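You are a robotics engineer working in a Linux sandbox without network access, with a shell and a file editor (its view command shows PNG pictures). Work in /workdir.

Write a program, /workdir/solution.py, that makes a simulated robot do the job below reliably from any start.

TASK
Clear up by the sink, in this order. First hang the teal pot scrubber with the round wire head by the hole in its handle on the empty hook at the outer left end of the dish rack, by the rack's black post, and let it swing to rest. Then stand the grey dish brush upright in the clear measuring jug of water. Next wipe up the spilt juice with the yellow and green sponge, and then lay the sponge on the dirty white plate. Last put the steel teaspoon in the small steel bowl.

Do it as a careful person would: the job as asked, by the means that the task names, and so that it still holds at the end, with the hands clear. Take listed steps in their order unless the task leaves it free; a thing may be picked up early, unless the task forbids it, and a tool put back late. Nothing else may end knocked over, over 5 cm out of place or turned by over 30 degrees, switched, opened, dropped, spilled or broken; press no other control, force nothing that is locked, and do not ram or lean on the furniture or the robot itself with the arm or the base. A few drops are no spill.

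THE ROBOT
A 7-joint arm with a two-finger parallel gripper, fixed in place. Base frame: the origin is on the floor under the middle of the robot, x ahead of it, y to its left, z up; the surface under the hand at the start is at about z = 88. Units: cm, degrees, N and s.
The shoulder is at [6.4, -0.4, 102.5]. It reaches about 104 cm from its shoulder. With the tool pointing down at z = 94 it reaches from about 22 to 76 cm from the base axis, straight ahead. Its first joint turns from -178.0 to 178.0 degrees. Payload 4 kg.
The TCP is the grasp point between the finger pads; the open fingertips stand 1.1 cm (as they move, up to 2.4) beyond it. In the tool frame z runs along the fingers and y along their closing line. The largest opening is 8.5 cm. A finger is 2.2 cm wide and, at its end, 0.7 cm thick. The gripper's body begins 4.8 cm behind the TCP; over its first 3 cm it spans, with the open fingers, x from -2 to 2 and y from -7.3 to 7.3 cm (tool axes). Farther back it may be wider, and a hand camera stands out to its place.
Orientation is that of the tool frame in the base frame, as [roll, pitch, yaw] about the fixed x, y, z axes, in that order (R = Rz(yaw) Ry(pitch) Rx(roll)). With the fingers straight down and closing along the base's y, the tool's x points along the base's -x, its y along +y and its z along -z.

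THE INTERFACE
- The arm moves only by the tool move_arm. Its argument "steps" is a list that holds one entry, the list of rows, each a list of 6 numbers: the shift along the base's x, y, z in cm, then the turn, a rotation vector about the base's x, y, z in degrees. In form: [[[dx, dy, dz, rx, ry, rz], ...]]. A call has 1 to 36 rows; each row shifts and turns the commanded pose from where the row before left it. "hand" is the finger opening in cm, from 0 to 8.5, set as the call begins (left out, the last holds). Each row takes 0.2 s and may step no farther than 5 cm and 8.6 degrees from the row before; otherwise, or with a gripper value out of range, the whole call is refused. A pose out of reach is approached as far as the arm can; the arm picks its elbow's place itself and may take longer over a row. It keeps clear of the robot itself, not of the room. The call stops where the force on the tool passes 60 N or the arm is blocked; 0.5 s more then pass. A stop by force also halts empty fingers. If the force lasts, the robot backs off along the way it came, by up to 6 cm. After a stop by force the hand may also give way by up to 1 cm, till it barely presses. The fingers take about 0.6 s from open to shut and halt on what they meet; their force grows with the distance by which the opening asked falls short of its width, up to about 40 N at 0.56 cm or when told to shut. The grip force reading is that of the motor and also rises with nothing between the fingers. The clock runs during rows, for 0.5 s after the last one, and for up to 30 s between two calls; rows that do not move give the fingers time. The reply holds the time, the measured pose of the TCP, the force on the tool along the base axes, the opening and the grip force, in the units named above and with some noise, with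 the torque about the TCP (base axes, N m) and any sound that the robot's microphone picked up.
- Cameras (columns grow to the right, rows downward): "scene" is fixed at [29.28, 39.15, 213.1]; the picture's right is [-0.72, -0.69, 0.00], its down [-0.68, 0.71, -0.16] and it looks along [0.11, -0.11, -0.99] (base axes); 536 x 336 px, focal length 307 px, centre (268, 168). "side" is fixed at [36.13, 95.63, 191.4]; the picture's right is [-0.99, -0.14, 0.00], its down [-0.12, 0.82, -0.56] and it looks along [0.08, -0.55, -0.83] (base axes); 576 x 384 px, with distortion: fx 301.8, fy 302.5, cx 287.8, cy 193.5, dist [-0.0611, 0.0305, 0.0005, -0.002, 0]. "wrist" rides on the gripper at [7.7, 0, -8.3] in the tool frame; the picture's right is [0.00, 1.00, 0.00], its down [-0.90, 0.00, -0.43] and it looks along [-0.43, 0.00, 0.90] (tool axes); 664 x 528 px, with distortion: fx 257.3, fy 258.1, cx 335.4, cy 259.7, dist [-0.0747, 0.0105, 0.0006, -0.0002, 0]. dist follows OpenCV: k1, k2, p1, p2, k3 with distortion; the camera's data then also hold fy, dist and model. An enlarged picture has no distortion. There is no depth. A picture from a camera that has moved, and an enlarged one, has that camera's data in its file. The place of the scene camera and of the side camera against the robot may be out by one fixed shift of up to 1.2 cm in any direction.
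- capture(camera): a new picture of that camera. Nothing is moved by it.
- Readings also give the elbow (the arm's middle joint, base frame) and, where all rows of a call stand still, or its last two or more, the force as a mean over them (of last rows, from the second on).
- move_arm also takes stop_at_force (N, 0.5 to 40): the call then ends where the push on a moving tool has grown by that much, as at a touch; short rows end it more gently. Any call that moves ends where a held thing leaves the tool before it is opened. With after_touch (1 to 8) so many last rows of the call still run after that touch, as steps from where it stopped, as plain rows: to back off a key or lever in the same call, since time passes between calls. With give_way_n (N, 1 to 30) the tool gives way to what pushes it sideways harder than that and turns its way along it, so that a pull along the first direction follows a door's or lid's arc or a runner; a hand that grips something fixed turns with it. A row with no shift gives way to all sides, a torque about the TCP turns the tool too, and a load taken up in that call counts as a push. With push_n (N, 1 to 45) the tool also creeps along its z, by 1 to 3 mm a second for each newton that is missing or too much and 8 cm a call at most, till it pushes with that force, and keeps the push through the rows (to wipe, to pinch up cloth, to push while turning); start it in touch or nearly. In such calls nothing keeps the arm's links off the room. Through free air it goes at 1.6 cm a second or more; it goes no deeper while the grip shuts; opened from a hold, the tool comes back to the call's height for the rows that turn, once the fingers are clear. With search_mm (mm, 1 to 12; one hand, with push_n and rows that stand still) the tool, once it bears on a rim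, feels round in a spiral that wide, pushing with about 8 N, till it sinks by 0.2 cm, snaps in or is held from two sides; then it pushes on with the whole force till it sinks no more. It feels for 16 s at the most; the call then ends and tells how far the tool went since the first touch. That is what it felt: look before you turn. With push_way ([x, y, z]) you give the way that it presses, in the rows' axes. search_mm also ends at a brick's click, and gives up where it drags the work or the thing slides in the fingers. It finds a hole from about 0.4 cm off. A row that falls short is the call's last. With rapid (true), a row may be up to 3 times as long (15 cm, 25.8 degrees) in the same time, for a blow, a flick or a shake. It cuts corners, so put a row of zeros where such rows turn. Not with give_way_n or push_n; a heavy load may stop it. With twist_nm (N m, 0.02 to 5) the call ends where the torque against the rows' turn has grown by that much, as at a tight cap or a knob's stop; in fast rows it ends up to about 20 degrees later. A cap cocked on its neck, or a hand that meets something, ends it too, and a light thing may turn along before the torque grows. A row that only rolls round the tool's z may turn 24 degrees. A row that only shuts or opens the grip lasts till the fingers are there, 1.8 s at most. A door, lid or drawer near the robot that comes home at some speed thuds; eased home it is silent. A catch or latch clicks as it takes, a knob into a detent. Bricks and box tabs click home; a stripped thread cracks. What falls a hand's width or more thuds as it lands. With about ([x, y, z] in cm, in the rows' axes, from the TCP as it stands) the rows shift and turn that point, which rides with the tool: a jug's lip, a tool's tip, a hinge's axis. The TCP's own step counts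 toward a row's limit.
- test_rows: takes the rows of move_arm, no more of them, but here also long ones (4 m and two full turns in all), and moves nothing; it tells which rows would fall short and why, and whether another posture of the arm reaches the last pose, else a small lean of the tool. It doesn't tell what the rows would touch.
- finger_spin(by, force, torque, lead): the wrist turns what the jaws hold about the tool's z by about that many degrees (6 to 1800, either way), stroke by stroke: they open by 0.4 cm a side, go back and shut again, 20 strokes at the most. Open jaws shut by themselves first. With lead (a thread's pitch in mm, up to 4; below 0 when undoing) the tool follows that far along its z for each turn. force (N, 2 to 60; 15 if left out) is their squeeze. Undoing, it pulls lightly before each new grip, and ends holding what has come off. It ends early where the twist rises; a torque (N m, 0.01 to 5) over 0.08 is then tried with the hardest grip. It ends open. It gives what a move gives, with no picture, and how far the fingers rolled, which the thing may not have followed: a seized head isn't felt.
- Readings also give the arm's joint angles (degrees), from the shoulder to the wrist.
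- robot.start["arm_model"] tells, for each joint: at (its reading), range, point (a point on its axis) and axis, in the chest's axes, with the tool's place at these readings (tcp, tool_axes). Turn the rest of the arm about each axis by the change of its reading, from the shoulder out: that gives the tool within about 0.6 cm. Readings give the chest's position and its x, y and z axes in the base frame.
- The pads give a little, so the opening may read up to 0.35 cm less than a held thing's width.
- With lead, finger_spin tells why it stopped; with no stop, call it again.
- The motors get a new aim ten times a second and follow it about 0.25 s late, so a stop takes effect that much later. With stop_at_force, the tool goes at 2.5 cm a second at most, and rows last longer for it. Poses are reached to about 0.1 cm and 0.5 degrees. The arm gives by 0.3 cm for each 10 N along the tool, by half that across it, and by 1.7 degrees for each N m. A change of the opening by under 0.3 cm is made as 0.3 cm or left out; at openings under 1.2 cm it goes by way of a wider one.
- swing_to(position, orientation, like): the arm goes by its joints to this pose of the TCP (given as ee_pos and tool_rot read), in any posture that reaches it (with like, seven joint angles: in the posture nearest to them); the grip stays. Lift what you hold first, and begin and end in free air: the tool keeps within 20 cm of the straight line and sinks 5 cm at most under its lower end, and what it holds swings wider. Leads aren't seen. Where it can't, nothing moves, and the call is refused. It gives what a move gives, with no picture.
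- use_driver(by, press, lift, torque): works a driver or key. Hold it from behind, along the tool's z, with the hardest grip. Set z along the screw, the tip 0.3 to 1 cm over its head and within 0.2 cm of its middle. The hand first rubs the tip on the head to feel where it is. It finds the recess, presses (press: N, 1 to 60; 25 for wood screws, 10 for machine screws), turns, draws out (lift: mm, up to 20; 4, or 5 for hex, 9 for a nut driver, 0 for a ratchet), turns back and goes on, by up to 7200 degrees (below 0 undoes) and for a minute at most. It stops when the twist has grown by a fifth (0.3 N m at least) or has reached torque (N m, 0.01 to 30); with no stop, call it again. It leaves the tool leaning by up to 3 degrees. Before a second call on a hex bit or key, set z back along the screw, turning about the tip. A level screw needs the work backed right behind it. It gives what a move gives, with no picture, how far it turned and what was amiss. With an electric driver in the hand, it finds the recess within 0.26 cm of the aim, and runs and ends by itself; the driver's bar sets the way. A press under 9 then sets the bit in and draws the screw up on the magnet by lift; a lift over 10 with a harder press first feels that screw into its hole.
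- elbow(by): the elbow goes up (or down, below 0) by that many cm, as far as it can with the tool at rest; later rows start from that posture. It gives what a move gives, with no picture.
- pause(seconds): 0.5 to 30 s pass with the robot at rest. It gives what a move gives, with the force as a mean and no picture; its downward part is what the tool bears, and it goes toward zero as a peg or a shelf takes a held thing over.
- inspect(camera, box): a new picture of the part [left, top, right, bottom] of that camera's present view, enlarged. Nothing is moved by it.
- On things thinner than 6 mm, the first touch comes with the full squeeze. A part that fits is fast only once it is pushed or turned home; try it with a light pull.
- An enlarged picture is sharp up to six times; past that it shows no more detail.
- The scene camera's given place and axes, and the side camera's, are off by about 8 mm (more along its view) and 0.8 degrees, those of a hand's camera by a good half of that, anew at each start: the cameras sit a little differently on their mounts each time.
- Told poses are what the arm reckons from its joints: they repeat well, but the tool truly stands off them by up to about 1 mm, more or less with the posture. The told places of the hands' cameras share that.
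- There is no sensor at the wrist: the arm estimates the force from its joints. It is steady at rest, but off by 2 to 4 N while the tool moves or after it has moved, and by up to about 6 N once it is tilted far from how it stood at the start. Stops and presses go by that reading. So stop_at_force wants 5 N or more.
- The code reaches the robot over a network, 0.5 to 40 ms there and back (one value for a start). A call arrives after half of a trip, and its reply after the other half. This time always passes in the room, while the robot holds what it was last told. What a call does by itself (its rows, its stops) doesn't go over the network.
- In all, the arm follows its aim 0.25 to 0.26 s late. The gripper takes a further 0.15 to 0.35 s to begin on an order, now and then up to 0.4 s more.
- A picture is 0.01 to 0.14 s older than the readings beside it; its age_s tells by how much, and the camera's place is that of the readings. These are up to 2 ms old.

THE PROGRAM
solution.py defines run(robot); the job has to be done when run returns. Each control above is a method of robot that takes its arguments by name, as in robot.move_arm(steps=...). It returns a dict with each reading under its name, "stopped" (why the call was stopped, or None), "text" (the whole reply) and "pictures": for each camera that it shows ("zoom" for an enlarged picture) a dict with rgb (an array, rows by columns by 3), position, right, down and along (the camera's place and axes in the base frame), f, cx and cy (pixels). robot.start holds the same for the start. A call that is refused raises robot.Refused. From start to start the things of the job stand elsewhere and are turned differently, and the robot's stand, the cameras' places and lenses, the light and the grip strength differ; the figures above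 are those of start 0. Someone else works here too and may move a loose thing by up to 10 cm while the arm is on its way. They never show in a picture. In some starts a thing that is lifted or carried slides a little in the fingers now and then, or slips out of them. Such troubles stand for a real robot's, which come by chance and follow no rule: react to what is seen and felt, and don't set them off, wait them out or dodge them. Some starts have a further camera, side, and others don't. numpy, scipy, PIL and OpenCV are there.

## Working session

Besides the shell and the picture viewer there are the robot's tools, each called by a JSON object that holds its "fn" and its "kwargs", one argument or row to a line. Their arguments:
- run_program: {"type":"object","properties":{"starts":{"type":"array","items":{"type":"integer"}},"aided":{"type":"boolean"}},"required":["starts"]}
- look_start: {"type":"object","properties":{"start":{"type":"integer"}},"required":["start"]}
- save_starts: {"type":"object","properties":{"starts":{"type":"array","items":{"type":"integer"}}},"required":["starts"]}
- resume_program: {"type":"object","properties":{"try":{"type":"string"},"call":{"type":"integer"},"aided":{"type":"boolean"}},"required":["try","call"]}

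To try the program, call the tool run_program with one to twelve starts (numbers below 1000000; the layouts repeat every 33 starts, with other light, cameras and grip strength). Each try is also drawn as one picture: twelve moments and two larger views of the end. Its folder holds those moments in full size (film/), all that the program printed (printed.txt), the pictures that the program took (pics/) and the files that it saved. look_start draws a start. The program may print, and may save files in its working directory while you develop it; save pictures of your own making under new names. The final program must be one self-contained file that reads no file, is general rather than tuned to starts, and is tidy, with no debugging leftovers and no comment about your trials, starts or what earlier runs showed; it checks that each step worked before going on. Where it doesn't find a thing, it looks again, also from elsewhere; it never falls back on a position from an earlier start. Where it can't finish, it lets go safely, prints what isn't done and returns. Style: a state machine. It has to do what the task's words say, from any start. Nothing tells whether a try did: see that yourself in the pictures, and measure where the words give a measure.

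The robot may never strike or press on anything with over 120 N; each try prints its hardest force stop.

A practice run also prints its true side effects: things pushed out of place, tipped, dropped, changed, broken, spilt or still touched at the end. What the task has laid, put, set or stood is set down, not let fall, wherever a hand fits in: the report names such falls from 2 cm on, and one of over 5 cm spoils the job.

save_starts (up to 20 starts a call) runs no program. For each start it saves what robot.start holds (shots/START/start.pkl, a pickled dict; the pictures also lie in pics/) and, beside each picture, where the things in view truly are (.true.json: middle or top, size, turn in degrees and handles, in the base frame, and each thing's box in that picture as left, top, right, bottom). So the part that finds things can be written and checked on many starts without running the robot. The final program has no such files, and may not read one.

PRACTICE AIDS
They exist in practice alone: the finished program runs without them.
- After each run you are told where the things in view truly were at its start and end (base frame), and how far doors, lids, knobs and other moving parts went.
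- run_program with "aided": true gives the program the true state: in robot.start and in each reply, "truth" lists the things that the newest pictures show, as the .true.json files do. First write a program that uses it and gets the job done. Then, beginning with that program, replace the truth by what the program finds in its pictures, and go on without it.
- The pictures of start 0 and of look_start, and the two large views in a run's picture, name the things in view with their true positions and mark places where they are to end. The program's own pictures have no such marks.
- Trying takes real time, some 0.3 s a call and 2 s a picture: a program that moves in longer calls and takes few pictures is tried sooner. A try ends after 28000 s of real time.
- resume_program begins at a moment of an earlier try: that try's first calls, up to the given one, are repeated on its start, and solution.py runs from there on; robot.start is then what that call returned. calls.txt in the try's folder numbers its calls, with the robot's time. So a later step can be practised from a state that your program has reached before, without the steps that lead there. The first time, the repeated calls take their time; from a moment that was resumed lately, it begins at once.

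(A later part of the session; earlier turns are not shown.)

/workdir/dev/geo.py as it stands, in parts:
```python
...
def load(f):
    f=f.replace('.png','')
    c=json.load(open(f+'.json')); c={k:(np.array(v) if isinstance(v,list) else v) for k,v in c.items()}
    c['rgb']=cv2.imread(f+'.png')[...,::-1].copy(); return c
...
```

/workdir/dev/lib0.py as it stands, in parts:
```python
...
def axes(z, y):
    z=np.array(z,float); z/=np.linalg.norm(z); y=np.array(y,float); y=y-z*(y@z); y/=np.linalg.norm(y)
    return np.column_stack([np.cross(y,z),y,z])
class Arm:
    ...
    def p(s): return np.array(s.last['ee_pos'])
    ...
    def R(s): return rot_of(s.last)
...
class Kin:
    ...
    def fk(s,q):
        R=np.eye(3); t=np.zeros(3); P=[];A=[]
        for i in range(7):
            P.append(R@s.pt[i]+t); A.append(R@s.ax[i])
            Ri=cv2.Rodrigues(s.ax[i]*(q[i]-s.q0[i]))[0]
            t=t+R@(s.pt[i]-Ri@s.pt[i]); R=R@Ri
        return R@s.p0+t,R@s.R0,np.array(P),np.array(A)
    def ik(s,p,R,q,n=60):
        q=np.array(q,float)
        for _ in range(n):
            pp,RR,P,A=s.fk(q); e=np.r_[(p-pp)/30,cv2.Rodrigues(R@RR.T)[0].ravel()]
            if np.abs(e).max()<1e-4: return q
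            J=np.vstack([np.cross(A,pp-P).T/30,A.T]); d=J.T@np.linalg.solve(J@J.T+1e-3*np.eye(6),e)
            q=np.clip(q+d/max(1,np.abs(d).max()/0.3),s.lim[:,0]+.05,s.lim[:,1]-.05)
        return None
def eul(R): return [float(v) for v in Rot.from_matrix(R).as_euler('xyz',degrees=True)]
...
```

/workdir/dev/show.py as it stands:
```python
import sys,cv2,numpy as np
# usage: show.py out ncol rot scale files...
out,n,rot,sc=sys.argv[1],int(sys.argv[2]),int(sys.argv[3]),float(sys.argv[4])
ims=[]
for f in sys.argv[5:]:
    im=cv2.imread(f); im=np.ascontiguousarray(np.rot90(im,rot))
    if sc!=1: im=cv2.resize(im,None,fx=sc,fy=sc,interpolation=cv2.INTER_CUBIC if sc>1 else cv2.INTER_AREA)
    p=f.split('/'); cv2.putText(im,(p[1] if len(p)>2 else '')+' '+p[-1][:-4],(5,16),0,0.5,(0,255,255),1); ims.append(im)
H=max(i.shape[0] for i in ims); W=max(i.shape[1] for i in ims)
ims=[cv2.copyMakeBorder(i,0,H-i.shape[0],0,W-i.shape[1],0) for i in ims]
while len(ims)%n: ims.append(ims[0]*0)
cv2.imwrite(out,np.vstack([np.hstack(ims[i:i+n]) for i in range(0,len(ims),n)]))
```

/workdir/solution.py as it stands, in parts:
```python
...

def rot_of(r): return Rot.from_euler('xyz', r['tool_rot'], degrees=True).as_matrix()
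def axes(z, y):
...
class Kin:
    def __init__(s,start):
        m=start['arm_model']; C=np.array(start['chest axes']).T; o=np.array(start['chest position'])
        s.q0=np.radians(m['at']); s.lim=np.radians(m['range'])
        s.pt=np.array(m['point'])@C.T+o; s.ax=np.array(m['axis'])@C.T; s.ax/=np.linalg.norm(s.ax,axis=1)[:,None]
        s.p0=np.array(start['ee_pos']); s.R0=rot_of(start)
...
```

{"fn": "run_program", "kwargs": {
  "starts": [0],
  "aided": true
}}

```text
start 0: the program crashed; ended at 23 s after 13 calls; force stops 0; side effects: dish brush is still touched; sponge was laid on the spill, not wiped over it; picture: runs/010_start0/film.png
truly, at the start (base frame, cm): pot scrubber middle [36.5, 17.9, 89.4], turned 0.0 degrees; can opener hook top [86.0, 8.0, 116.7], turned -90.0 degrees; dish brush middle [62.5, 47.2, 90.0], turned 1.0 degrees; sponge middle [55.0, 39.5, 89.6]; lunch plate middle [35.2, 64.2, 89.0], turned -67.0 degrees; teaspoon middle [28.4, 32.8, 88.7], turned -78.0 degrees; steel bowl middle [81.5, -5.0, 90.7], turned -90.0 degrees; plastic beaker middle [64.5, 29.6, 97.7], turned -90.0 degrees
truly, at the end (base frame, cm): pot scrubber middle [36.5, 17.9, 89.4], turned 0.0 degrees; can opener hook top [86.0, 8.0, 116.7], turned -90.0 degrees; dish brush middle [64.3, 5.7, 125.0], turned 26.0 degrees; sponge middle [55.0, 39.5, 89.6]; lunch plate middle [35.2, 64.2, 89.0], turned -67.0 degrees; teaspoon middle [28.4, 32.8, 88.7], turned -78.0 degrees; steel bowl middle [81.5, -5.0, 90.7], turned -90.0 degrees; rice bowl middle [79.6, -1.9, 128.1], turned -66.0 degrees; patterned bowl middle [79.6, -5.9, 127.3], turned 94.0 degrees; marbled dish middle [80.3, -11.8, 128.6], turned 96.0 degrees; measuring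 jug middle [56.9, 1.7, 95.2], turned -157.0 degrees; potato masher middle [87.2, -0.6, 111.8], turned -90.0 degrees; salt spoon middle [72.1, 20.7, 97.6], turned -115.0 degrees; ribbed glass middle [84.4, -20.0, 130.3], turned -90.0 degrees; salt jar lid middle [72.1, 20.7, 98.3], turned -90.0 degrees; ginger grater middle [89.6, -13.1, 114.7], turned -90.0 degrees
truly, parts that move: cutlery drawer slides from 0 (shut) to 420 (open) mm: 0 at the start, 0 to 0 on the way, 0 at the end; spray bottle trigger turns from 0 (shut) to 20 (open) degrees: -0 at the start, -0 to -0 on the way, -0 at the end
plan [ 48  47 108] [ 71.7  29.9   8.2  77.1  42.9  59.6 -83.2]
  min z 108.0 1 [72.0, 29.9, 8.7, 77.0, 42.8, 59.4, -83.2] 8.53 11.6
hand 4.0 4.03 0.1 [-2.1, -1.3, -0.8] 12.9
go [52. 47. 96.] -> [51.97, 46.9, 95.99] [-179.8, -44.8, -0.3] [69.9, 39.1, 12.3, 84.6, 47.6, 43.8, -93.7] [-1.2, -3.3, -0.7] []
go [54.5 47.  90.7] -> [54.49, 47.1, 90.71] [-179.8, -44.8, -0.3] [68.6, 45.0, 14.3, 84.4, 49.6, 37.8, -97.3] [-1.0, -1.7, -0.5] []
hand 0 2.48 39.8 [-0.8, -1.9, -0.7] 17.2
go [ 52.  47. 112.] -> [52.05, 46.92, 111.99] [-180.0, -44.5, 0.1] [66.4, 31.0, 7.2, 67.2, 38.9, 63.2, -73.0] [0.6, -2.5, -2.5] []
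[{'centre': [60.1, 47.1, 111.1], 'yaw': 1.0, 'tilt': 1, 'foot_top_z': [109.0, 113.3], 'handles': [[53.6, 46.9, 110.6]]}]
go [ 50.  25. 126.] -> [49.98, 25.02, 126.03] [-179.8, -44.9, 0.0] [56.1, 2.6, 8.5, 81.1, 34.1, 66.6, -53.0] [-1.8, -1.5, -1.6] []
go [ 56.9   1.7 126. ] -> [56.57, 2.62, 126.22] [-179.5, -45.6, 2.8] [38.9, -5.4, 32.6, 88.3, 5.3, 50.8, -3.8] [-7.7, 8.8, -0.7] []
plan [ 52  15 127] [ 52.1   8.6  10.6  72.6  40.9  83.8 109.2]
Traceback (most recent call last):
  File "solution.py", line 83, in run
    swing(a,k,[52,15,127],V,[30,20,0,70,0,60,150]); r=robot.capture(camera='wrist'); print(tr(r,'dish brush'))
    ~~~~~^^^^^^^^^^^^^^^^^^^^^^^^^^^^^^^^^^^^^^^^^
  File "solution.py", line 69, in swing
    a.last=a.r.swing_to(position=[float(v) for v in pp],orientation=eul(RR),like=[float(v) for v in np.degrees(q2)])
           ~~~~~~~~~~~~^^^^^^^^^^^^^^^^^^^^^^^^^^^^^^^^^^^^^^^^^^^^^^^^^^^^^^^^^^^^^^^^^^^^^^^^^^^^^^^^^^^^^^^^^^^^^
Refused: it found no way there; nothing moved
```

```bash
cd /workdir; cat dev/lib0.py > solution.py; cat >> solution.py <<'E'
def run(robot):
    a=Arm(robot); k=Kin(robot.start); rng=np.random.default_rng(0)
    def sw(q):
        q0=np.radians(a.last['joint angles']); F=[k.fk(q0+(q-q0)*t) for t in np.linspace(0,1,21)]
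        P=np.array([f[0] for f in F]); d=P[-1]-P[0]; t=np.clip((P-P[0])@d/(d@d+1e-9),0,1)
        dev=np.linalg.norm(P-P[0]-t[:,None]*d,axis=1).max(); sink=min(P[0,2],P[-1,2])-P[:,2].min()
        t0=a.last['clock']
        try:
            a.last=robot.swing_to(position=[float(v) for v in P[-1]],orientation=eul(F[-1][1]),like=[float(v) for v in np.degrees(q)])
            res='ok dt %.1f qerr %.1f %s'%(a.last['clock']-t0,np.abs(np.degrees(q)-a.last['joint angles']).max(),a.last['stopped'])
        except robot.Refused as e: res='REFUSED '+str(e)
        print(np.round(np.degrees(q)),'dq %.0f dist %.0f dev %.1f sink %.1f'%(np.degrees(np.abs(q-q0).max()),np.linalg.norm(d),dev,sink),np.round(P[-1]),res)
    n=0
    while n<22:
        q=np.radians(rng.uniform([-10,-15,-50,40,-90,-70,-170],[80,40,50,130,90,110,170])); p,R,P,_=k.fk(q)
        if 108<p[2]<135 and 25<np.hypot(*p[:2])<60 and p[0]>15 and p[0]<52 and R[2,2]<0.1: sw(q); n+=1
    sw(k.ik(np.array([45,0,125.]),axes([1,0,-.3],[0,-1,0]),np.radians([0,0,0,110,0,-10,0])))
    sw(k.ik(np.array([57,2,101.]),axes([0.3,0,-1],[0,-1,0]),np.radians([0,20,0,80,0,60,0])))
E
```

```text
(no output)
```

{"fn": "run_program", "kwargs": {
  "starts": [0],
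  "aided": true
}}

```text
start 0: the program ran to its end; ended at 200 s after 24 calls; force stops 0; side effects: jug is still touched; sponge was laid on the spill, not wiped over it; picture: runs/011_start0/film.png
truly, at the start (base frame, cm): pot scrubber middle [36.5, 17.9, 89.4], turned 0.0 degrees; can opener hook top [86.0, 8.0, 116.7], turned -90.0 degrees; dish brush middle [62.5, 47.2, 90.0], turned 1.0 degrees; sponge middle [55.0, 39.5, 89.6]; lunch plate middle [35.2, 64.2, 89.0], turned -67.0 degrees; teaspoon middle [28.4, 32.8, 88.7], turned -78.0 degrees; steel bowl middle [81.5, -5.0, 90.7], turned -90.0 degrees; plastic beaker middle [64.5, 29.6, 97.7], turned -90.0 degrees
truly, at the end (base frame, cm): pot scrubber middle [36.5, 17.9, 89.4], turned 0.0 degrees; can opener hook top [86.0, 8.0, 116.7], turned -90.0 degrees; dish brush middle [62.5, 47.2, 90.0], turned 1.0 degrees; sponge middle [55.0, 39.5, 89.6]; lunch plate middle [35.2, 64.2, 89.0], turned -67.0 degrees; teaspoon middle [28.4, 32.8, 88.7], turned -78.0 degrees; steel bowl middle [81.5, -5.0, 90.7], turned -90.0 degrees; measuring jug middle [56.9, 1.7, 95.3], turned -157.0 degrees; salt spoon middle [72.1, 20.7, 97.6], turned -115.0 degrees; salt jar lid middle [72.1, 20.7, 98.3], turned -90.0 degrees; salt jar middle [72.1, 20.7, 93.2], turned -90.0 degrees; plastic beaker middle [64.5, 29.6, 97.7], turned -90.0 degrees; sugar jar lid middle [71.7, 27.7, 98.1], turned -90.0 degrees; plastic beaker middle [64.5, 29.6, 94.3], turned -90.0 degrees; sugar jar middle [71.7, 27.7, 93.2], turned -90.0 degrees; potato masher middle [87.2, -0.6, 111.8], turned -90.0 degrees
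truly, parts that move: cutlery drawer slides from 0 (shut) to 420 (open) mm: 0 at the start, 0 to 0 on the way, 0 at the end; tap spout turns from 0 (shut) to 35 (open) degrees: 0 at the start, 0 to 0 on the way, 0 at the end
 11 dev 27.6 sink 18.0 [ 25.  41. 125.] ok dt 16.7 qerr 4.3 None
[ 70.  30.  -2.  61.  54.  96. -80.] dq 240 dist 21 dev 11.4 sink 0.0 [ 45.  39. 120.] ok dt 12.7 qerr 1.6 None
[ 69.  13. -16. 130. -33. -37. 129.] dq 208 dist 31 dev 9.5 sink 6.2 [ 22.  54. 108.] ok dt 11.1 qerr 3.3 None
[ 63.  22.  46. 123.  45.  85. -86.] dq 214 dist 68 dev 22.1 sink 20.9 [ 30. -13. 108.] ok dt 12.3 qerr 2.9 None
[ -9.  12. -32. 127.  72. 103.  35.] dq 122 dist 12 dev 1.8 sink 0.0 [ 32. -22. 116.] ok dt 6.8 qerr 4.0 None
[  49.  -10.    8.  106.   53.   36. -126.] dq 161 dist 47 dev 9.9 sink 3.8 [ 52.  20. 127.] ok dt 8.8 qerr 3.9 None
[ 23.   6. -26.  66. -14. 103. -14.] dq 110 dist 29 dev 4.8 sink 3.6 [ 25.  31. 125.] ok dt 6.2 qerr 2.8 None
[ 26.  -8.  32.  71.  35. 108.  69.] dq 82 dist 53 dev 10.4 sink 0.3 [ 30. -21. 131.] ok dt 4.9 qerr 2.5 None
[ 16.  14.  41. 103. -53. 104. -54.] dq 123 dist 40 dev 6.0 sink 0.6 [ 38.  15. 114.] ok dt 6.8 qerr 2.5 None
[ 64.  10.  29. 123.  72.  75. -60.] dq 125 dist 21 dev 23.0 sink 12.0 [ 47.  -5. 113.] ok dt 7.0 qerr 2.4 None
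[ 55.  -1.  -1. 110.  36.  79.  15.] dq 75 dist 21 dev 1.5 sink 0.0 [ 35.  12. 109.] ok dt 4.5 qerr 7.2 None
[  3.  17.  27. 117.  65.  67. -52.] dq 66 dist 50 dev 9.7 sink 0.5 [ 29. -37. 108.] ok dt 4.1 qerr 1.4 None
[ 12. -13.  13.  90. -20.  62. 149.] dq 200 dist 53 dev 10.1 sink 2.2 [ 48.   8. 129.] ok dt 10.7 qerr 1.8 None
[ -7.  -9.  -2. 105.  77.  83. 160.] dq 96 dist 43 dev 11.4 sink 9.0 [ 32. -32. 133.] ok dt 5.5 qerr 0.5 None
[  59.    6.  -45.   99.  -88.  -61. -162.] dq 322 dist 86 dev 29.8 sink 13.8 [ 23.  54. 132.] ok dt 16.8 qerr 4.0 None
[  8.  10. -25. 105. -57.  89. 135.] dq 297 dist 24 dev 11.3 sink 0.8 [ 16.  37. 118.] ok dt 15.6 qerr 1.3 None
[ 47.  -6. -10.  85.  -0.  78.  -1.] dq 136 dist 12 dev 5.2 sink 4.0 [ 26.  33. 122.] ok dt 7.6 qerr 3.5 None
[ 55.  26. -11.  45.  34. 103.  54.] dq 55 dist 18 dev 0.5 sink 0.0 [ 44.  37. 123.] ok dt 3.4 qerr 0.4 None
[ 30.  17.  -7.  94.  37. 108.  20.] dq 49 dist 39 dev 4.4 sink 0.0 [ 36.  -0. 112.] ok dt 2.9 qerr 1.2 None
[ 48.  22. -45.  77.  33.  93. 152.] dq 132 dist 41 dev 6.5 sink 1.3 [ 24.  40. 111.] ok dt 7.3 qerr 1.7 None
[ 51.  15.  33.  62.  31. 101. 105.] dq 80 dist 48 dev 8.2 sink 0.0 [ 49.   2. 127.] ok dt 4.1 qerr 2.1 None
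[  1. -31.   1. 130.   1.   8.  -1.] dq 105 dist 5 dev 6.5 sink 3.4 [ 45.   0. 125.] ok dt 6.0 qerr 3.2 None
[ 2. 18. -0. 94.  1. 51. -3.] dq 49 dist 27 dev 2.6 sink 0.0 [ 57.   2. 101.] ok dt 2.8 qerr 2.9 None
```

```bash
mkdir -p /workdir/src; cd /workdir/src; cat > 10_geometry.py <<'E'
import itertools
from dataclasses import dataclass, field

import cv2
import numpy as np
from scipy import ndimage
from scipy.spatial.transform import Rotation

COUNTER = 88.0
X, Y, Z = np.eye(3)


class Trouble(Exception):
    """A step did not work; the state machine decides how to go on."""


# ---------------------------------------------------------------- geometry

def unit(v):
    v = np.asarray(v, float)
    return v / np.maximum(np.linalg.norm(v, axis=-1, keepdims=True), 1e-9)


def pose(position=(0, 0, 0), axes=np.eye(3)):
    frame = np.eye(4)
    frame[:3, :3], frame[:3, 3] = axes, position
    return frame


def turn(axis, degrees):
    return pose(axes=Rotation.from_rotvec(np.asarray(axis, float) * degrees, degrees=True).as_matrix())


def shift(x=0.0, y=0.0, z=0.0):
    return pose((x, y, z))


def inverse(frame):
    return np.linalg.inv(frame)


def carry(frame, points):
    """The points of a frame (or of a stack of frames) in the outer axes."""
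    points = np.asarray(points, float)
    if points.ndim == 1:
        return frame[..., :3, :3] @ points + frame[..., :3, 3]
    return points @ np.swapaxes(frame[..., :3, :3], -1, -2) + frame[..., None, :3, 3]


def heading(v):
    return float(np.degrees(np.arctan2(v[1], v[0])))


def wrap(degrees):
    return (degrees + 180) % 360 - 180


def between(a, b, share):
    """The frame so far along the straight way from a to b."""
    swing = Rotation.from_matrix(b[:3, :3] @ a[:3, :3].T).as_rotvec()
    return pose(a[:3, 3] + share * (b[:3, 3] - a[:3, 3]),
                Rotation.from_rotvec(share * swing).as_matrix() @ a[:3, :3])


def apart(a, b):
    """Distance (cm) and angle (degrees) between two frames."""
    angle = Rotation.from_matrix(b[:3, :3] @ a[:3, :3].T).magnitude()
    return float(np.linalg.norm(b[:3, 3] - a[:3, 3])), float(np.degrees(angle))


def along(corners, step):
    """Evenly spaced points on a polyline; further columns are interpolated too."""
    corners = np.asarray(corners, float)
    run = np.r_[0, np.cumsum(np.linalg.norm(np.diff(corners[:, :3], axis=0), axis=1))]
    at = np.linspace(0, run[-1], max(2, int(round(run[-1] / step)) + 1))
    return np.column_stack([np.interp(at, run, column) for column in corners.T])


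def circle(radius, z=0.0, count=60, x=0.0):
    angle = np.arange(count) * 2 * np.pi / count
    return np.column_stack([x + radius * np.cos(angle), radius * np.sin(angle), np.full(count, z)])


def lattice(*ranges):
    return np.array(list(itertools.product(*ranges)), float)


def climb(score, start, steps, rounds=5):
    """Pattern search for the greatest score, which rates a stack of parameter rows."""
    moves = lattice(*[(0, -1, 1)] * len(start))
    best, steps = np.array(start, float), np.array(steps, float)
    for _ in range(rounds):
        for _ in range(12):
            rated = score(best + moves * steps)
            pick = int(np.argmax(rated))
            best = best + moves[pick] * steps
            if pick == 0:
                break
        steps = steps / 2
    return best, float(rated[pick])


E
cat > 20_arm.py <<'E'
# ---------------------------------------------------------------- the arm and its surroundings

DOWN = pose(axes=np.diag([1.0, -1.0, -1.0]))
CAMERA = pose((7.7, 0, -8.3), np.column_stack([(0, 1, 0), (-0.9028, 0, -0.4301), (-0.4301, 0, 0.9028)]))
WIDE_OPEN = 8.5


def fingertip(opening):
    """How far the fingertips stand beyond the TCP at this opening."""
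    return min(2.4, np.sqrt(5.715 ** 2 - (opening / 2 - 0.49) ** 2) - 3.2)


def pad_corners(opening):
    return lattice((-1.1, 1.1), (-opening / 2 - 0.7, opening / 2 + 0.7), (fingertip(opening),))


def hand_balls(opening):
    """Balls (x, y, z, radius) in the tool frame that cover the hand; the first four are the pads."""
    half, tip = opening / 2, fingertip(opening)
    paired = [(0.5, half + 0.4, tip - 0.7, 0.7), (-0.5, half + 0.4, tip - 0.7, 0.7),
              (0, half + 0.6, tip - 2.4, 1.2), (0, half + 1.5, tip - 4.8, 1.7),
              (0, 4.4 + 0.12 * opening, -6.8, 2.0), (5.3, 2.6, -16, 2.6)]
    single = [(0, 0, -7.5, 3.4), (0, 0, -11.5, 4.2), (0, 0, -16, 4.3), (0, 0, -21, 4.3), (0, 0, -26, 5.5),
              (0, 0, -31, 6.5), (8.2, 0, -9.4, 2.2), (5, 0, -9.5, 1.8)]
    return np.array([(x, side * y, z, r) for x, y, z, r in paired for side in (1, -1)] + single)


class Kinematics:
    """The arm's joints, in radians; every method takes a stack of postures or poses."""

    def __init__(self, start):
        model = start["arm_model"]
        chest = pose(start["chest position"], np.array(start["chest axes"]).T)
        self.zero = np.radians(model["at"])
        self.low, self.high = (np.radians(model["range"]) + np.radians([5, -5])).T
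        self.points = carry(chest, model["point"])
        self.axes = unit(np.array(model["axis"]) @ chest[:3, :3].T)
        self.tool = tool_pose(start)
        self.shoulder = self.points[1]
        self.upper, self.fore, self.hand = np.linalg.norm(
            np.diff([*self.points[[1, 3, 5]], self.tool[:3, 3]], axis=0), axis=1)

    def forward(self, postures):
        """The tool's frames, and a point and the axis of each joint."""
        count = len(postures)
        moved = np.tile(np.eye(4), (count, 1, 1))
        points, axes = np.empty((2, count, 7, 3))
        for joint, (point, axis) in enumerate(zip(self.points, self.axes)):
            points[:, joint], axes[:, joint] = carry(moved, point), moved[:, :3, :3] @ axis
            angle = (postures[:, joint] - self.zero[joint])[:, None, None]
            cross = np.cross(np.eye(3), axis)
            step = np.tile(np.eye(4), (count, 1, 1))
            step[:, :3, :3] += np.sin(angle) * cross + (1 - np.cos(angle)) * (cross @ cross)
            step[:, :3, 3] = point - step[:, :3, :3] @ point
            moved = moved @ step
        return moved @ self.tool, points, axes

    def track(self, frames, postures, rounds=25):
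        """The postures near the given ones that reach the frames, and which of them do."""
        for _ in range(rounds):
            tools, points, axes = self.forward(postures)
            swing = Rotation.from_matrix(frames[:, :3, :3] @ np.swapaxes(tools[:, :3, :3], 1, 2)).as_rotvec()
            miss = np.hstack([(frames[:, :3, 3] - tools[:, :3, 3]) / 30, swing])
            reached = np.abs(miss).max(axis=1) < 2e-3
            if reached.all():
                break
            rates = np.concatenate([np.cross(axes, tools[:, None, :3, 3] - points) / 30, axes], axis=2)
            pull = np.linalg.solve(np.swapaxes(rates, 1, 2) @ rates + 1e-3 * np.eye(6), miss[..., None])
            step = (rates @ pull)[..., 0]
            step /= np.maximum(1, np.abs(step).max(axis=1, keepdims=True) / 0.3)
            postures = np.clip(postures + step, self.low, self.high)
        return postures, reached

    def solve(self, frames, bend):
        """Postures with the elbow up and the wrist bent to the given side (1 or -1)."""
        reach = frames[:, :3, 3] - self.hand * frames[:, :3, 2] - self.shoulder
        span = np.clip(np.linalg.norm(reach, axis=1), 25, self.upper + self.fore - 0.2)
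        postures = np.zeros((len(frames), 7))
        postures[:, 0] = np.arctan2(reach[:, 1], reach[:, 0])
        postures[:, 1] = (np.arctan2(np.hypot(reach[:, 0], reach[:, 1]), reach[:, 2])
                          - np.arccos((self.upper ** 2 + span ** 2 - self.fore ** 2) / (2 * self.upper * span)))
        postures[:, 3] = np.arccos((span ** 2 - self.upper ** 2 - self.fore ** 2) / (2 * self.upper * self.fore))

        def angle(axis, a, b):
            return np.arctan2(np.sum(axis * np.cross(a, b), axis=1), np.sum(a * b, axis=1))

        tools, _, axes = self.forward(postures)
        hinge = bend * unit(np.cross(tools[:, :3, 2], frames[:, :3, 2]))
        postures[:, 4] = angle(axes[:, 4], axes[:, 5], hinge)
        postures[:, 5] = angle(hinge, tools[:, :3, 2], frames[:, :3, 2])
        tools, _, axes = self.forward(postures)
        postures[:, 6] = angle(axes[:, 6], tools[:, :3, 0], frames[:, :3, 0])
        return self.track(frames, np.clip(postures, self.low, self.high))


@dataclass
class Block:
    """An upright prism with rounded corners, or only its wall."""
    frame: np.ndarray
    half: tuple
    radius: float
    bottom: float
    top: float
    hollow: bool = False

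    def gap(self, points):
        local = (points[..., :2] - self.frame[:2, 3]) @ self.frame[:2, :2]
        side = np.linalg.norm(np.maximum(np.abs(local) - self.half, 0), axis=-1) - self.radius
        if self.hollow:
            side = np.abs(side)
        level = np.maximum(self.bottom - points[..., 2], points[..., 2] - self.top)
        return np.hypot(np.maximum(side, 0), np.maximum(level, 0))


def box(frame, xs, ys, zs):
    middle = frame @ shift(np.mean(xs), np.mean(ys))
    return Block(middle, (np.ptp(xs) / 2, np.ptp(ys) / 2), 0.0, *zs)


class Planner:
    """Finds postures and paths that keep the arm, and what it holds, off the obstacles."""

    def __init__(self, kinematics):
        self.kinematics = kinematics
        self.obstacles = {}
        self.random = np.random.default_rng(0)

    def clearance(self, postures, opening, load=(), ignore=(), low=False):
        """The least gap of each posture. With low, pads and load may come down to the counter."""
        tools, joints, _ = self.kinematics.forward(postures)
        hand = hand_balls(opening)
        balls = np.vstack([hand, np.reshape(load, (-1, 4))])
        points = carry(tools, balls[:, :3])
        shoulder, elbow, wrist = joints[:, 1:2], joints[:, 3:4], joints[:, 5:6]
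        share = np.clip(np.sum((points - shoulder) * (elbow - shoulder), axis=2) / self.kinematics.upper ** 2, 0, 1)
        own = np.linalg.norm(points - shoulder - share[..., None] * (elbow - shoulder), axis=2) - 6.5
        column = Block(pose(self.kinematics.points[0]), (0, 0), 6.0, 0, self.kinematics.shoulder[2])
        least = (np.minimum(own, column.gap(points)) - balls[:, 3]).min(axis=1)
        links = [elbow + t * (wrist - elbow) for t in (0, 0.3, 0.55, 0.8)] + [shoulder + 0.7 * (elbow - shoulder)]
        points = np.concatenate([points, *links], axis=1)
        radii = np.r_[balls[:, 3], 7.5, 5.5, 4.8, 5.5, 6.0]
        gaps = points[..., 2] - COUNTER
        if low:
            gaps[:, :6] = gaps[:, len(hand):len(balls)] = np.inf
        for name, obstacle in self.obstacles.items():
            if name not in ignore:
                gaps = np.minimum(gaps, obstacle.gap(points))
        return np.minimum(least, (gaps - radii).min(axis=1))

    def rate(self, ways, opening, near=None, **kinds):
        """For each way (a row of tool frames): its first posture, its least gap and its strain.

        The gap is minus infinity where the arm cannot follow the way."""
        ways = np.asarray(ways)
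        best = np.zeros((len(ways), 7)), np.full(len(ways), -np.inf), np.full(len(ways), np.inf)
        for bend in (1, -1):
            first, able = self.kinematics.solve(ways[:, 0], bend)
            postures, gap = first, self.clearance(first, opening, **kinds)
            strain = self.strain(first) + (0 if near is None else 0.1 * np.abs(first - near).max(axis=1))
            for step in range(1, ways.shape[1]):
                onward, reached = self.kinematics.track(ways[:, step], postures, 12)
                able &= reached
                strain += np.maximum(np.abs(onward - postures).max(axis=1) - 0.4, 0) + self.strain(onward) / 4
                postures, gap = onward, np.minimum(gap, self.clearance(onward, opening, **kinds))
            better = able & (strain < best[2])
            for kept, new in zip(best, (first, gap, strain)):
                kept[better] = new[better]
        return best

    def strain(self, postures):
        """A cost for nearness to the joints' ends and for an elbow that is swung aside."""
        slack = np.minimum(postures - self.kinematics.low, self.kinematics.high - postures)
        return np.sum(np.maximum(1 - slack / 0.2, 0) ** 2, axis=1) + 0.3 * postures[:, 2] ** 2

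    def path(self, start, goal, opening, load, margin=3.0):
        """Postures that lead from start to goal, by two random trees where the direct way is barred."""
        ends = np.array([start, goal])
        at_ends = self.clearance(ends, opening, load) - 0.3

        def free(a, b):
            count = int(np.abs(b - a).max() / 0.04) + 2
            postures = np.linspace(a, b, count)
            away = np.abs(postures[:, None] - ends).max(axis=2)
            needed = np.minimum(margin, (at_ends + 3 * away).min(axis=1))
            return bool(np.all(self.clearance(postures, opening, load) >= needed))

        if free(start, goal):
            return [goal]
        for spread in (0.15, 0.3, 0.5):
            vias = (start + goal) / 2 + self.random.normal(0, spread, (200, 7)) * (1, 1, 0.3, 1, 1, 1, 1)
            vias = np.clip(vias, self.kinematics.low, self.kinematics.high)
            vias = vias[self.clearance(vias, opening, load) > margin + 2]
            for via in sorted(vias, key=lambda q: np.linalg.norm(q - ends, axis=1).sum())[:25]:
                if free(start, via) and free(via, goal):
                    return [via, goal]
        low = np.maximum(ends.min(axis=0) - (0.6, 0.5, 0.3, 0.7, 1.2, 1.2, 1.2), self.kinematics.low)
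        high = np.minimum(ends.max(axis=0) + (0.6, 0.3, 0.3, 0.7, 1.2, 1.2, 1.2), self.kinematics.high)
        trees = [[[start]], [[goal]]]
        for count in range(3000):
            aim, joined = self.random.uniform(low, high), []
            for tree, stride in ((trees[count % 2], 0.35), (trees[1 - count % 2], np.inf)):
                branch = min(tree, key=lambda b: np.sum((b[-1] - aim) ** 2))
                aim = branch[-1] + (aim - branch[-1]) * min(1, stride / (np.linalg.norm(aim - branch[-1]) + 1e-9))
                if not free(branch[-1], aim):
                    break
                tree.append(branch + [aim])
                joined.append(tree[-1])
            if len(joined) == 2:
                rough, smooth = joined[count % 2] + joined[1 - count % 2][-2::-1], [start]
                while len(rough) > 1:
                    rough = rough[next(i for i in range(len(rough) - 1, 0, -1)
                                       if i == 1 or free(rough[0], rough[i])):]
                    smooth.append(rough[0])
                return smooth[1:]
        raise Trouble("no clear path")


def tool_pose(reading):
    return pose(reading["ee_pos"], Rotation.from_euler("xyz", reading["tool_rot"], degrees=True).as_matrix())


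E
cat > ../dev/survey_run.py <<'E'
def run(robot):
    kin=Kinematics(robot.start); pl=Planner(kin); last=robot.start
    sc=robot.start['pictures']['scene']; aim=sc['position']+sc['along']*(COUNTER-sc['position'][2])/sc['along'][2]
    a0=heading(aim-kin.shoulder); print('a0',round(a0))
    def go(T):
        nonlocal last
        q0=np.radians(last['joint angles'])
        q,gap,strain=pl.rate([[T]],8.5,near=q0)
        n=int(np.abs(q[0]-q0).max()/np.radians(60))+1
        for t in np.arange(1,n+1)/n:
            qq=q0+(q[0]-q0)*t; F=kin.forward(qq[None])[0][0]
            last=robot.swing_to(position=F[:3,3].tolist(),orientation=Rotation.from_matrix(F[:3,:3]).as_euler('xyz',degrees=True).tolist(),like=np.degrees(qq).tolist())
        robot.capture(camera='wrist')
    base=pose((*kin.points[0][:2],0))
    for da,tilt,r,z in((35,25,38,126),(0,25,36,126),(-35,25,38,126),(-45,75,45,126),(-5,75,45,126)):
        go(base@turn(Z,a0+da)@shift(r,0,z)@turn(Y,-tilt)@DOWN)
E
cd ..; cat src/10* src/20* dev/survey_run.py > solution.py; cat > /tmp/t.py <<'E'
import sys,pickle,time; sys.path.insert(0,'/workdir'); sys.path.insert(0,'/workdir/dev')
from solution import *
import room
for s in range(33):
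    st=pickle.load(open(f'shots/{s}/start.pkl','rb')); kin=Kinematics(st); pl=Planner(kin)
    sc=st['pictures']['scene']; aim=sc['position']+sc['along']*(COUNTER-sc['position'][2])/sc['along'][2]
    a0=heading(aim-kin.shoulder); R,t,a=room.frame(s); base=pose((*kin.points[0][:2],0))
    T=np.array([[base@turn(Z,a0+da)@shift(r,0,z)@turn(Y,-tilt)@DOWN] for da,tilt,r,z in((35,25,38,126),(0,25,36,126),(-35,25,38,126),(-45,75,45,126),(-5,75,45,126))])
    q,g,sn=pl.rate(T,8.5,near=kin.zero)
    print(s,round(wrap(a0-a)),(R.T@(aim[:2]-t)).round(0),'post az',round(wrap(heading(R@[92,7]+t-kin.shoulder[:2])-a0)),g.round(0), np.degrees(q[[0,3]]).round(0).tolist() if s<2 else '')
E
python3 /tmp/t.py
```

```text
0 34 [43. 25.] post az -30 [18. 18. 18. 13. 13.] [[70.0, -7.0, 1.0, 79.0, 0.0, 83.0, 0.0], [-9.0, -21.0, 1.0, 126.0, -139.0, -1.0, 140.0]]
1 27 [53. 23.] post az -22 [18. 18. 18. 13. 13.] [[62.0, -7.0, 0.0, 79.0, -0.0, 83.0, 0.0], [-14.0, -22.0, 2.0, 126.0, -120.0, -2.0, 121.0]]
2 20 [51. 18.] post az -16 [18. 18. 18. 13. 13.] 
3 28 [43. 24.] post az -26 [18. 18. 18. 13. 13.] 
4 7 [56. 30.] post az -19 [18. 18. 18. 13. 13.] 
5 23 [50. 20.] post az -18 [18. 18. 18. 13. 13.] 
6 14 [51. 17.] post az -13 [18. 18. 18. 13. 13.] 
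7 15 [53. 23.] post az -17 [18. 18. 18. 13. 13.] 
8 30 [48. 24.] post az -25 [18. 18. 18. 13. 13.] 
9 37 [46. 20.] post az -26 [18. 18. 18. 13. 13.] 
10 32 [42. 22.] post az -26 [18. 18. 18. 13. 13.] 
11 17 [62. 22.] post az -15 [18. 18. 18. 13. 13.] 
12 21 [54. 23.] post az -20 [18. 18. 18. 13. 13.] 
13 12 [56. 20.] post az -13 [18. 18. 18. 13. 13.] 
14 19 [44. 23.] post az -21 [18. 18. 18. 13. 13.] 
15 28 [43. 24.] post az -26 [18. 18. 18. 13. 13.] 
16 26 [43. 17.] post az -21 [18. 18. 18. 13. 13.] 
17 29 [46. 22.] post az -24 [18. 18. 18. 13. 13.] 
18 30 [49. 24.] post az -25 [18. 18. 18. 13. 13.] 
19 30 [51. 26.] post az -26 [18. 18. 18. 13. 13.] 
20 21 [55. 20.] post az -17 [18. 18. 18. 13. 13.] 
21 32 [42. 23.] post az -28 [18. 18. 18. 13. 13.] 
22 21 [45. 14.] post az -16 [18. 18. 18. 13. 13.] 
23 24 [52. 20.] post az -19 [18. 18. 18. 13. 13.] 
24 29 [50. 24.] post az -24 [18. 18. 18. 13. 13.] 
25 7 [55. 30.] post az -19 [18. 18. 18. 13. 13.] 
26 32 [49. 29.] post az -28 [18. 18. 18. 13. 13.] 
27 24 [45. 21.] post az -22 [18. 18. 18. 13. 13.] 
28 22 [43. 22.] post az -21 [18. 18. 18. 13. 13.] 
29 9 [51. 31.] post az -21 [18. 18. 18. 13. 13.] 
30 14 [56. 22.] post az -15 [18. 18. 18. 13. 13.] 
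31 28 [52. 27.] post az -24 [18. 18. 18. 13. 13.] 
32 21 [55. 21.] post az -17 [18. 18. 18. 13. 13.] 
```

```bash
cd /workdir; python3 - <<'E'
s=open('dev/survey_run.py').read()
s=s.replace("""    for da,tilt,r,z in((35,25,38,126),(0,25,36,126),(-35,25,38,126),(-45,75,45,126),(-5,75,45,126)):
        go(base@turn(Z,a0+da)@shift(r,0,z)@turn(Y,-tilt)@DOWN)""","""    for da,tilt,r,z,yaw,roll in((35,25,38,126,0,0),(0,25,36,126,0,0),(-35,25,38,126,0,0),(-40,58,46,126,10,-90),(10,58,46,126,-35,-90)):
        go(base@turn(Z,a0+da)@shift(r,0,z)@turn(Z,yaw)@turn(Y,-tilt)@DOWN@turn(Z,roll))""")
open('dev/survey_run.py','w').write(s)
E
cat src/10* src/20* dev/survey_run.py > solution.py
```

```text
(no output)
```

{"fn": "run_program", "kwargs": {
  "starts": [0,4,20],
  "aided": true
}}

```text
start 0: the program ran to its end; ended at 29 s after 15 calls; force stops 0; side effects: sponge was laid on the spill, not wiped over it; picture: runs/012_start0/film.png
truly, at the start (base frame, cm): pot scrubber middle [36.5, 17.9, 89.4], turned 0.0 degrees; can opener hook top [86.0, 8.0, 116.7], turned -90.0 degrees; dish brush middle [62.5, 47.2, 90.0], turned 1.0 degrees; sponge middle [55.0, 39.5, 89.6]; lunch plate middle [35.2, 64.2, 89.0], turned -67.0 degrees; teaspoon middle [28.4, 32.8, 88.7], turned -78.0 degrees; steel bowl middle [81.5, -5.0, 90.7], turned -90.0 degrees; plastic beaker middle [64.5, 29.6, 97.7], turned -90.0 degrees
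truly, at the end (base frame, cm): pot scrubber middle [36.5, 17.9, 89.4], turned 0.0 degrees; can opener hook top [86.0, 8.0, 116.7], turned -90.0 degrees; dish brush middle [62.5, 47.2, 90.0], turned 1.0 degrees; sponge middle [55.0, 39.5, 89.6]; lunch plate middle [35.2, 64.2, 89.0], turned -67.0 degrees; teaspoon middle [28.4, 32.8, 88.7], turned -78.0 degrees; steel bowl middle [81.5, -5.0, 90.7], turned -90.0 degrees; plastic beaker middle [64.5, 29.6, 97.7], turned -90.0 degrees; plastic beaker middle [64.5, 29.6, 94.3], turned -90.0 degrees; sugar jar lid middle [71.7, 27.7, 98.1], turned -90.0 degrees; salt spoon middle [72.1, 20.7, 97.6], turned -115.0 degrees; salt jar lid middle [72.1, 20.7, 98.3], turned -90.0 degrees
truly, parts that move: tap spout turns from 0 (shut) to 35 (open) degrees: 0 at the start, 0 to 0 on the way, 0 at the end
a0 34

start 4: the program crashed; ended at 18 s after 10 calls; force stops 0; side effects: sponge was laid on the spill, not wiped over it; picture: runs/012_start4/film.png
truly, at the start (base frame, cm): pot scrubber middle [31.5, -7.1, 89.4], turned 0.0 degrees; can opener hook top [81.0, -17.0, 116.7], turned -90.0 degrees; dish brush middle [59.6, 40.7, 90.0], turned 107.0 degrees; sponge middle [56.5, 17.8, 89.6]; lunch plate middle [36.1, 35.1, 89.0], turned -163.0 degrees; teaspoon middle [23.3, 8.5, 88.7], turned -97.0 degrees; steel bowl middle [76.5, -30.0, 90.7], turned -90.0 degrees; measuring jug middle [51.8, -11.8, 95.2], turned 83.0 degrees; plastic beaker middle [59.5, 4.6, 97.7], turned -90.0 degrees; salt spoon middle [67.1, -4.3, 97.6], turned -115.0 degrees; salt jar lid middle [67.1, -4.3, 98.3], turned -90.0 degrees; plastic beaker middle [59.5, 4.6, 94.3], turned -90.0 degrees; rice bowl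 middle [74.6, -26.9, 128.1], turned -66.0 degrees; sugar jar lid middle [66.7, 2.7, 98.1], turned -90.0 degrees; patterned bowl middle [74.6, -30.9, 127.3], turned 94.0 degrees; salt jar middle [67.1, -4.3, 93.2], turned -90.0 degrees
truly, at the end (base frame, cm): pot scrubber middle [31.5, -7.1, 89.4], turned 0.0 degrees; can opener hook top [81.0, -17.0, 116.7], turned -90.0 degrees; dish brush middle [59.6, 40.7, 90.0], turned 107.0 degrees; jug top [51.6, -13.2, 88.4], turned 83.0 degrees; sponge middle [56.5, 17.8, 89.6]; lunch plate middle [36.1, 35.1, 89.0], turned -163.0 degrees; teaspoon middle [23.3, 8.5, 88.7], turned -97.0 degrees; steel bowl middle [76.5, -30.0, 90.7], turned -90.0 degrees; measuring jug middle [51.8, -11.8, 95.2], turned 83.0 degrees; rice bowl middle [74.6, -26.9, 128.1], turned -66.0 degrees; patterned bowl middle [74.6, -30.9, 127.3], turned 94.0 degrees; salt spoon middle [67.1, -4.3, 97.6], turned -115.0 degrees; marbled dish middle [75.3, -36.8, 128.6], turned 96.0 degrees; salt jar lid middle [67.1, -4.3, 98.3], turned -90.0 degrees; plastic beaker middle [59.5, 4.6, 97.7], turned -90.0 degrees; sugar jar lid middle [66.7, 2.7, 98.1], turned -90.0 degrees
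a0 7
Traceback (most recent call last):
  File "solution.py", line 339, in run
    go(base@turn(Z,a0+da)@shift(r,0,z)@turn(Z,yaw)@turn(Y,-tilt)@DOWN@turn(Z,roll))
    ~~^^^^^^^^^^^^^^^^^^^^^^^^^^^^^^^^^^^^^^^^^^^^^^^^^^^^^^^^^^^^^^^^^^^^^^^^^^^^^
  File "solution.py", line 335, in go
    last=robot.swing_to(position=F[:3,3].tolist(),orientation=Rotation.from_matrix(F[:3,:3]).as_euler('xyz',degrees=True).tolist(),like=np.degrees(qq).tolist())
Refused: it found no way there; nothing moved

start 20: the program ran to its end; ended at 28 s after 15 calls; force stops 0; side effects: sponge was laid on the spill, not wiped over it; picture: runs/012_start20/film.png
truly, at the start (base frame, cm): pot scrubber middle [22.9, -31.5, 89.4], turned -90.0 degrees; can opener hook top [13.0, -81.0, 116.7], turned 180.0 degrees; dish brush middle [52.2, -57.5, 90.0], turned -89.0 degrees; jug top [7.8, -51.3, 88.4], turned -111.0 degrees; sponge middle [44.5, -50.0, 89.6]; lunch plate middle [72.8, -45.1, 89.0], turned -178.0 degrees; teaspoon middle [36.4, -22.1, 88.7], turned -175.0 degrees; steel bowl middle [0.0, -76.6, 90.7], turned 180.0 degrees; measuring jug middle [7.2, -52.7, 95.2], turned -111.0 degrees; rice bowl middle [3.1, -74.6, 128.1], turned -156.0 degrees; patterned bowl middle [-0.9, -74.6, 127.3], turned 4.0 degrees; marbled dish middle [-6.9, -75.3, 128.6], turned 6.0 degrees; salt spoon middle [25.7, -67.1, 97.6], turned 155.0 degrees; salt jar lid middle [25.7, -67.1, 98.3], turned 180.0 degrees; plastic beaker middle [34.6, -59.5, 97.7], turned 180.0 degrees
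truly, at the end (base frame, cm): pot scrubber middle [22.9, -31.5, 89.4], turned -90.0 degrees; can opener hook top [13.0, -81.0, 116.7], turned 180.0 degrees; dish brush middle [52.2, -57.5, 90.0], turned -89.0 degrees; sponge middle [44.5, -50.0, 89.6]; lunch plate middle [72.8, -45.1, 89.0], turned -178.0 degrees; teaspoon middle [36.4, -22.1, 88.7], turned -175.0 degrees; steel bowl middle [0.0, -76.6, 90.7], turned 180.0 degrees; plastic beaker middle [34.6, -59.5, 97.7], turned 180.0 degrees; salt spoon middle [25.7, -67.1, 97.6], turned 155.0 degrees; plastic beaker middle [34.6, -59.5, 94.3], turned 180.0 degrees; sugar jar lid middle [32.7, -66.7, 98.1], turned 180.0 degrees; salt jar lid middle [25.7, -67.1, 98.3], turned 180.0 degrees; measuring jug middle [7.2, -52.7, 95.2], turned -111.0 degrees; sugar jar middle [32.7, -66.7, 93.2], turned 180.0 degrees; salt jar middle [25.7, -67.1, 93.2], turned 180.0 degrees; rice bowl middle [3.1, -74.6, 128.1], turned -156.0 degrees
truly, parts that move: tap spout turns from 0 (shut) to 35 (open) degrees: 0 at the start, 0 to 0 on the way, 0 at the end
a0 -69
```

```bash
cd /workdir; ls runs; python3 dev/show.py view/a.png 5 0 0.6 $(for r in runs/01[234]*; do ls $r/pics/*wrist.png | tail -5; done)
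```

```text
003_start0
004_start0
005_start0
006_start0
007_start0
008_start0
009_start0
010_start0
011_start0
012_start0
012_start20
012_start4
```

View /workdir/view/a.png

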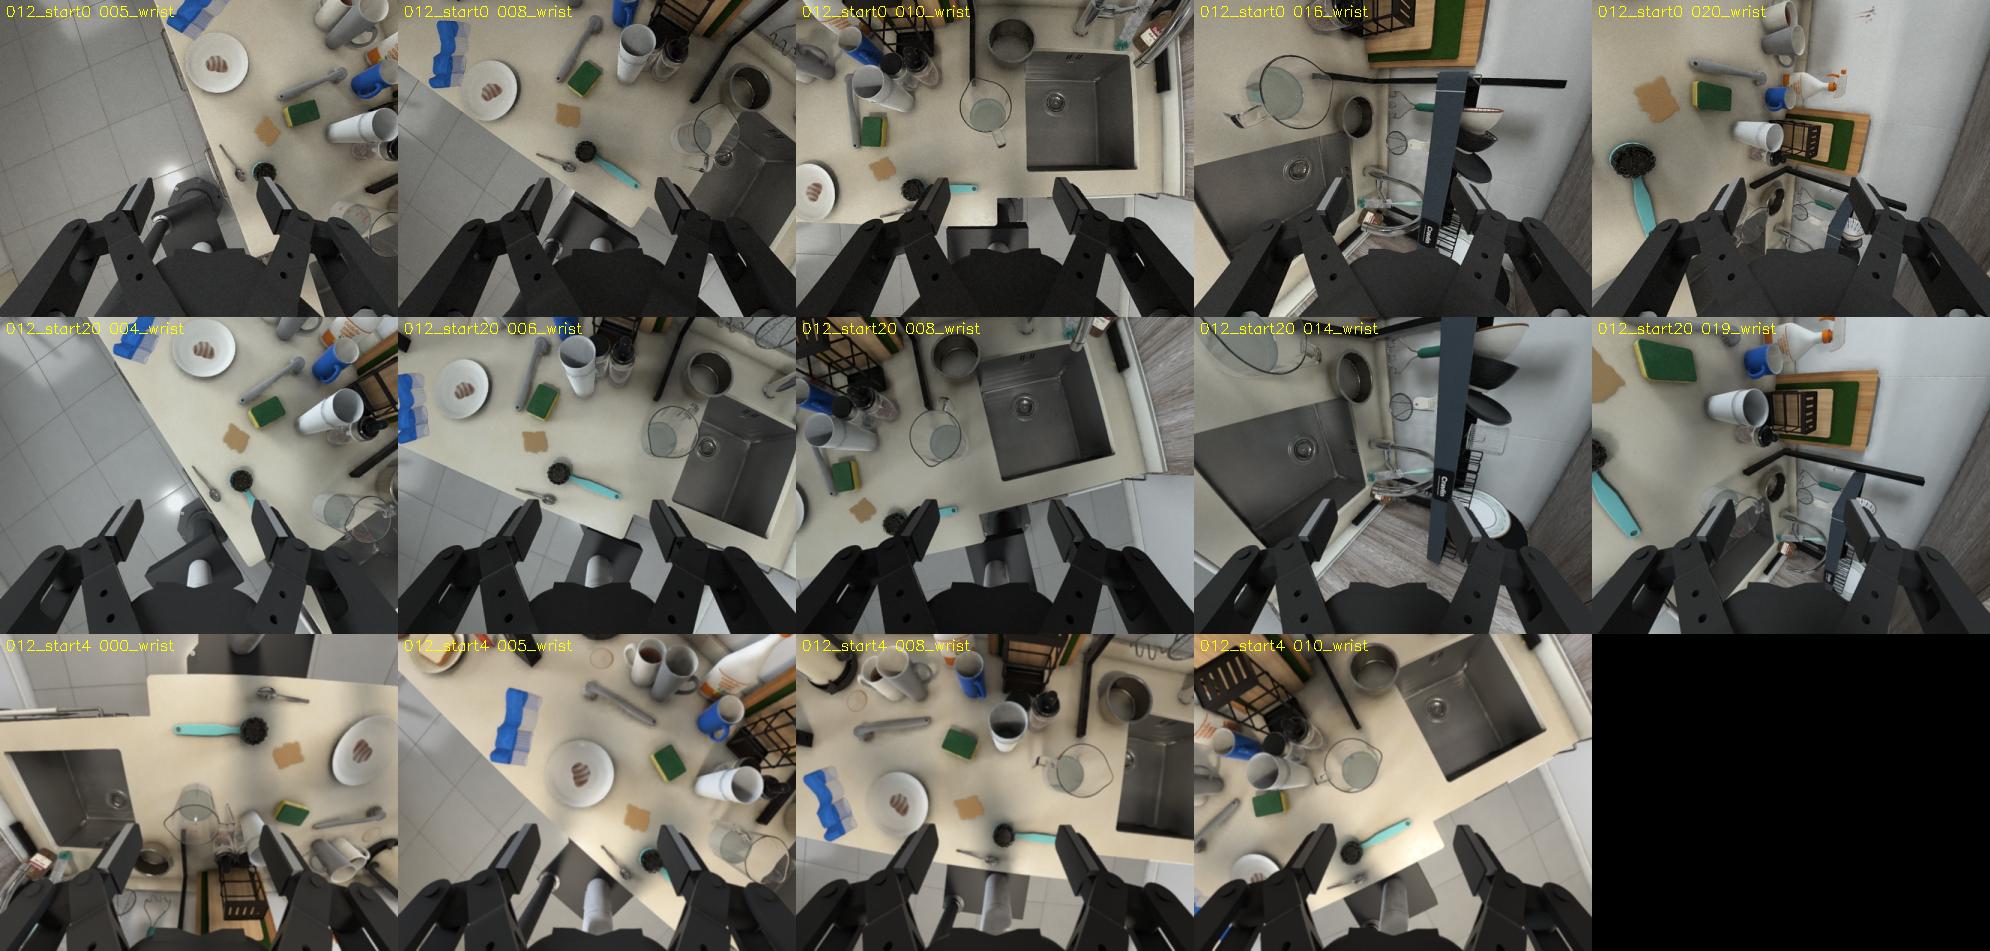

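```bash
cd /workdir; cat runs/012_start4/calls.txt; cat src/10* src/20* > solution.py; cat >> solution.py <<'E'
def run(robot):
    import pickle
    print(robot.start.keys())
    st=pickle.load(open('/workdir/shots/4/start.pkl','rb'))
    kin=Kinematics(st); pl=Planner(kin); last=robot.move_arm(steps=[[[0]*6]]); print(last['joint angles'],last['ee_pos'])
    base=pose((*kin.points[0][:2],0)); a0=7
    T=base@turn(Z,a0-40)@shift(46,0,126)@turn(Z,10)@turn(Y,-58)@DOWN@turn(Z,-90)
    q0=np.radians(last['joint angles']); q,gap,strain=pl.rate([[T]],8.5,near=q0); print(np.degrees(q).round(),T[:3,3])
    for t in (1,.75,.5,.25,.5,.75,1):
        qq=q0+(q[0]-q0)*t; F=kin.forward(qq[None])[0][0]
        try:
            last=robot.swing_to(position=F[:3,3].tolist(),orientation=Rotation.from_matrix(F[:3,:3]).as_euler('xyz',degrees=True).tolist(),like=np.degrees(qq).tolist()); print(t,'ok',last['joint angles'],last['ee_pos'])
        except robot.Refused as e: print(t,e,np.degrees(qq).round(),F[:3,3])
E
```

```text
1 3.4 s swing_to
2 6.7 s swing_to
3 10.1 s swing_to
4 10.1 s capture
5 12.3 s swing_to
6 12.3 s capture
7 14.6 s swing_to
8 14.6 s capture
9 17.5 s swing_to
```

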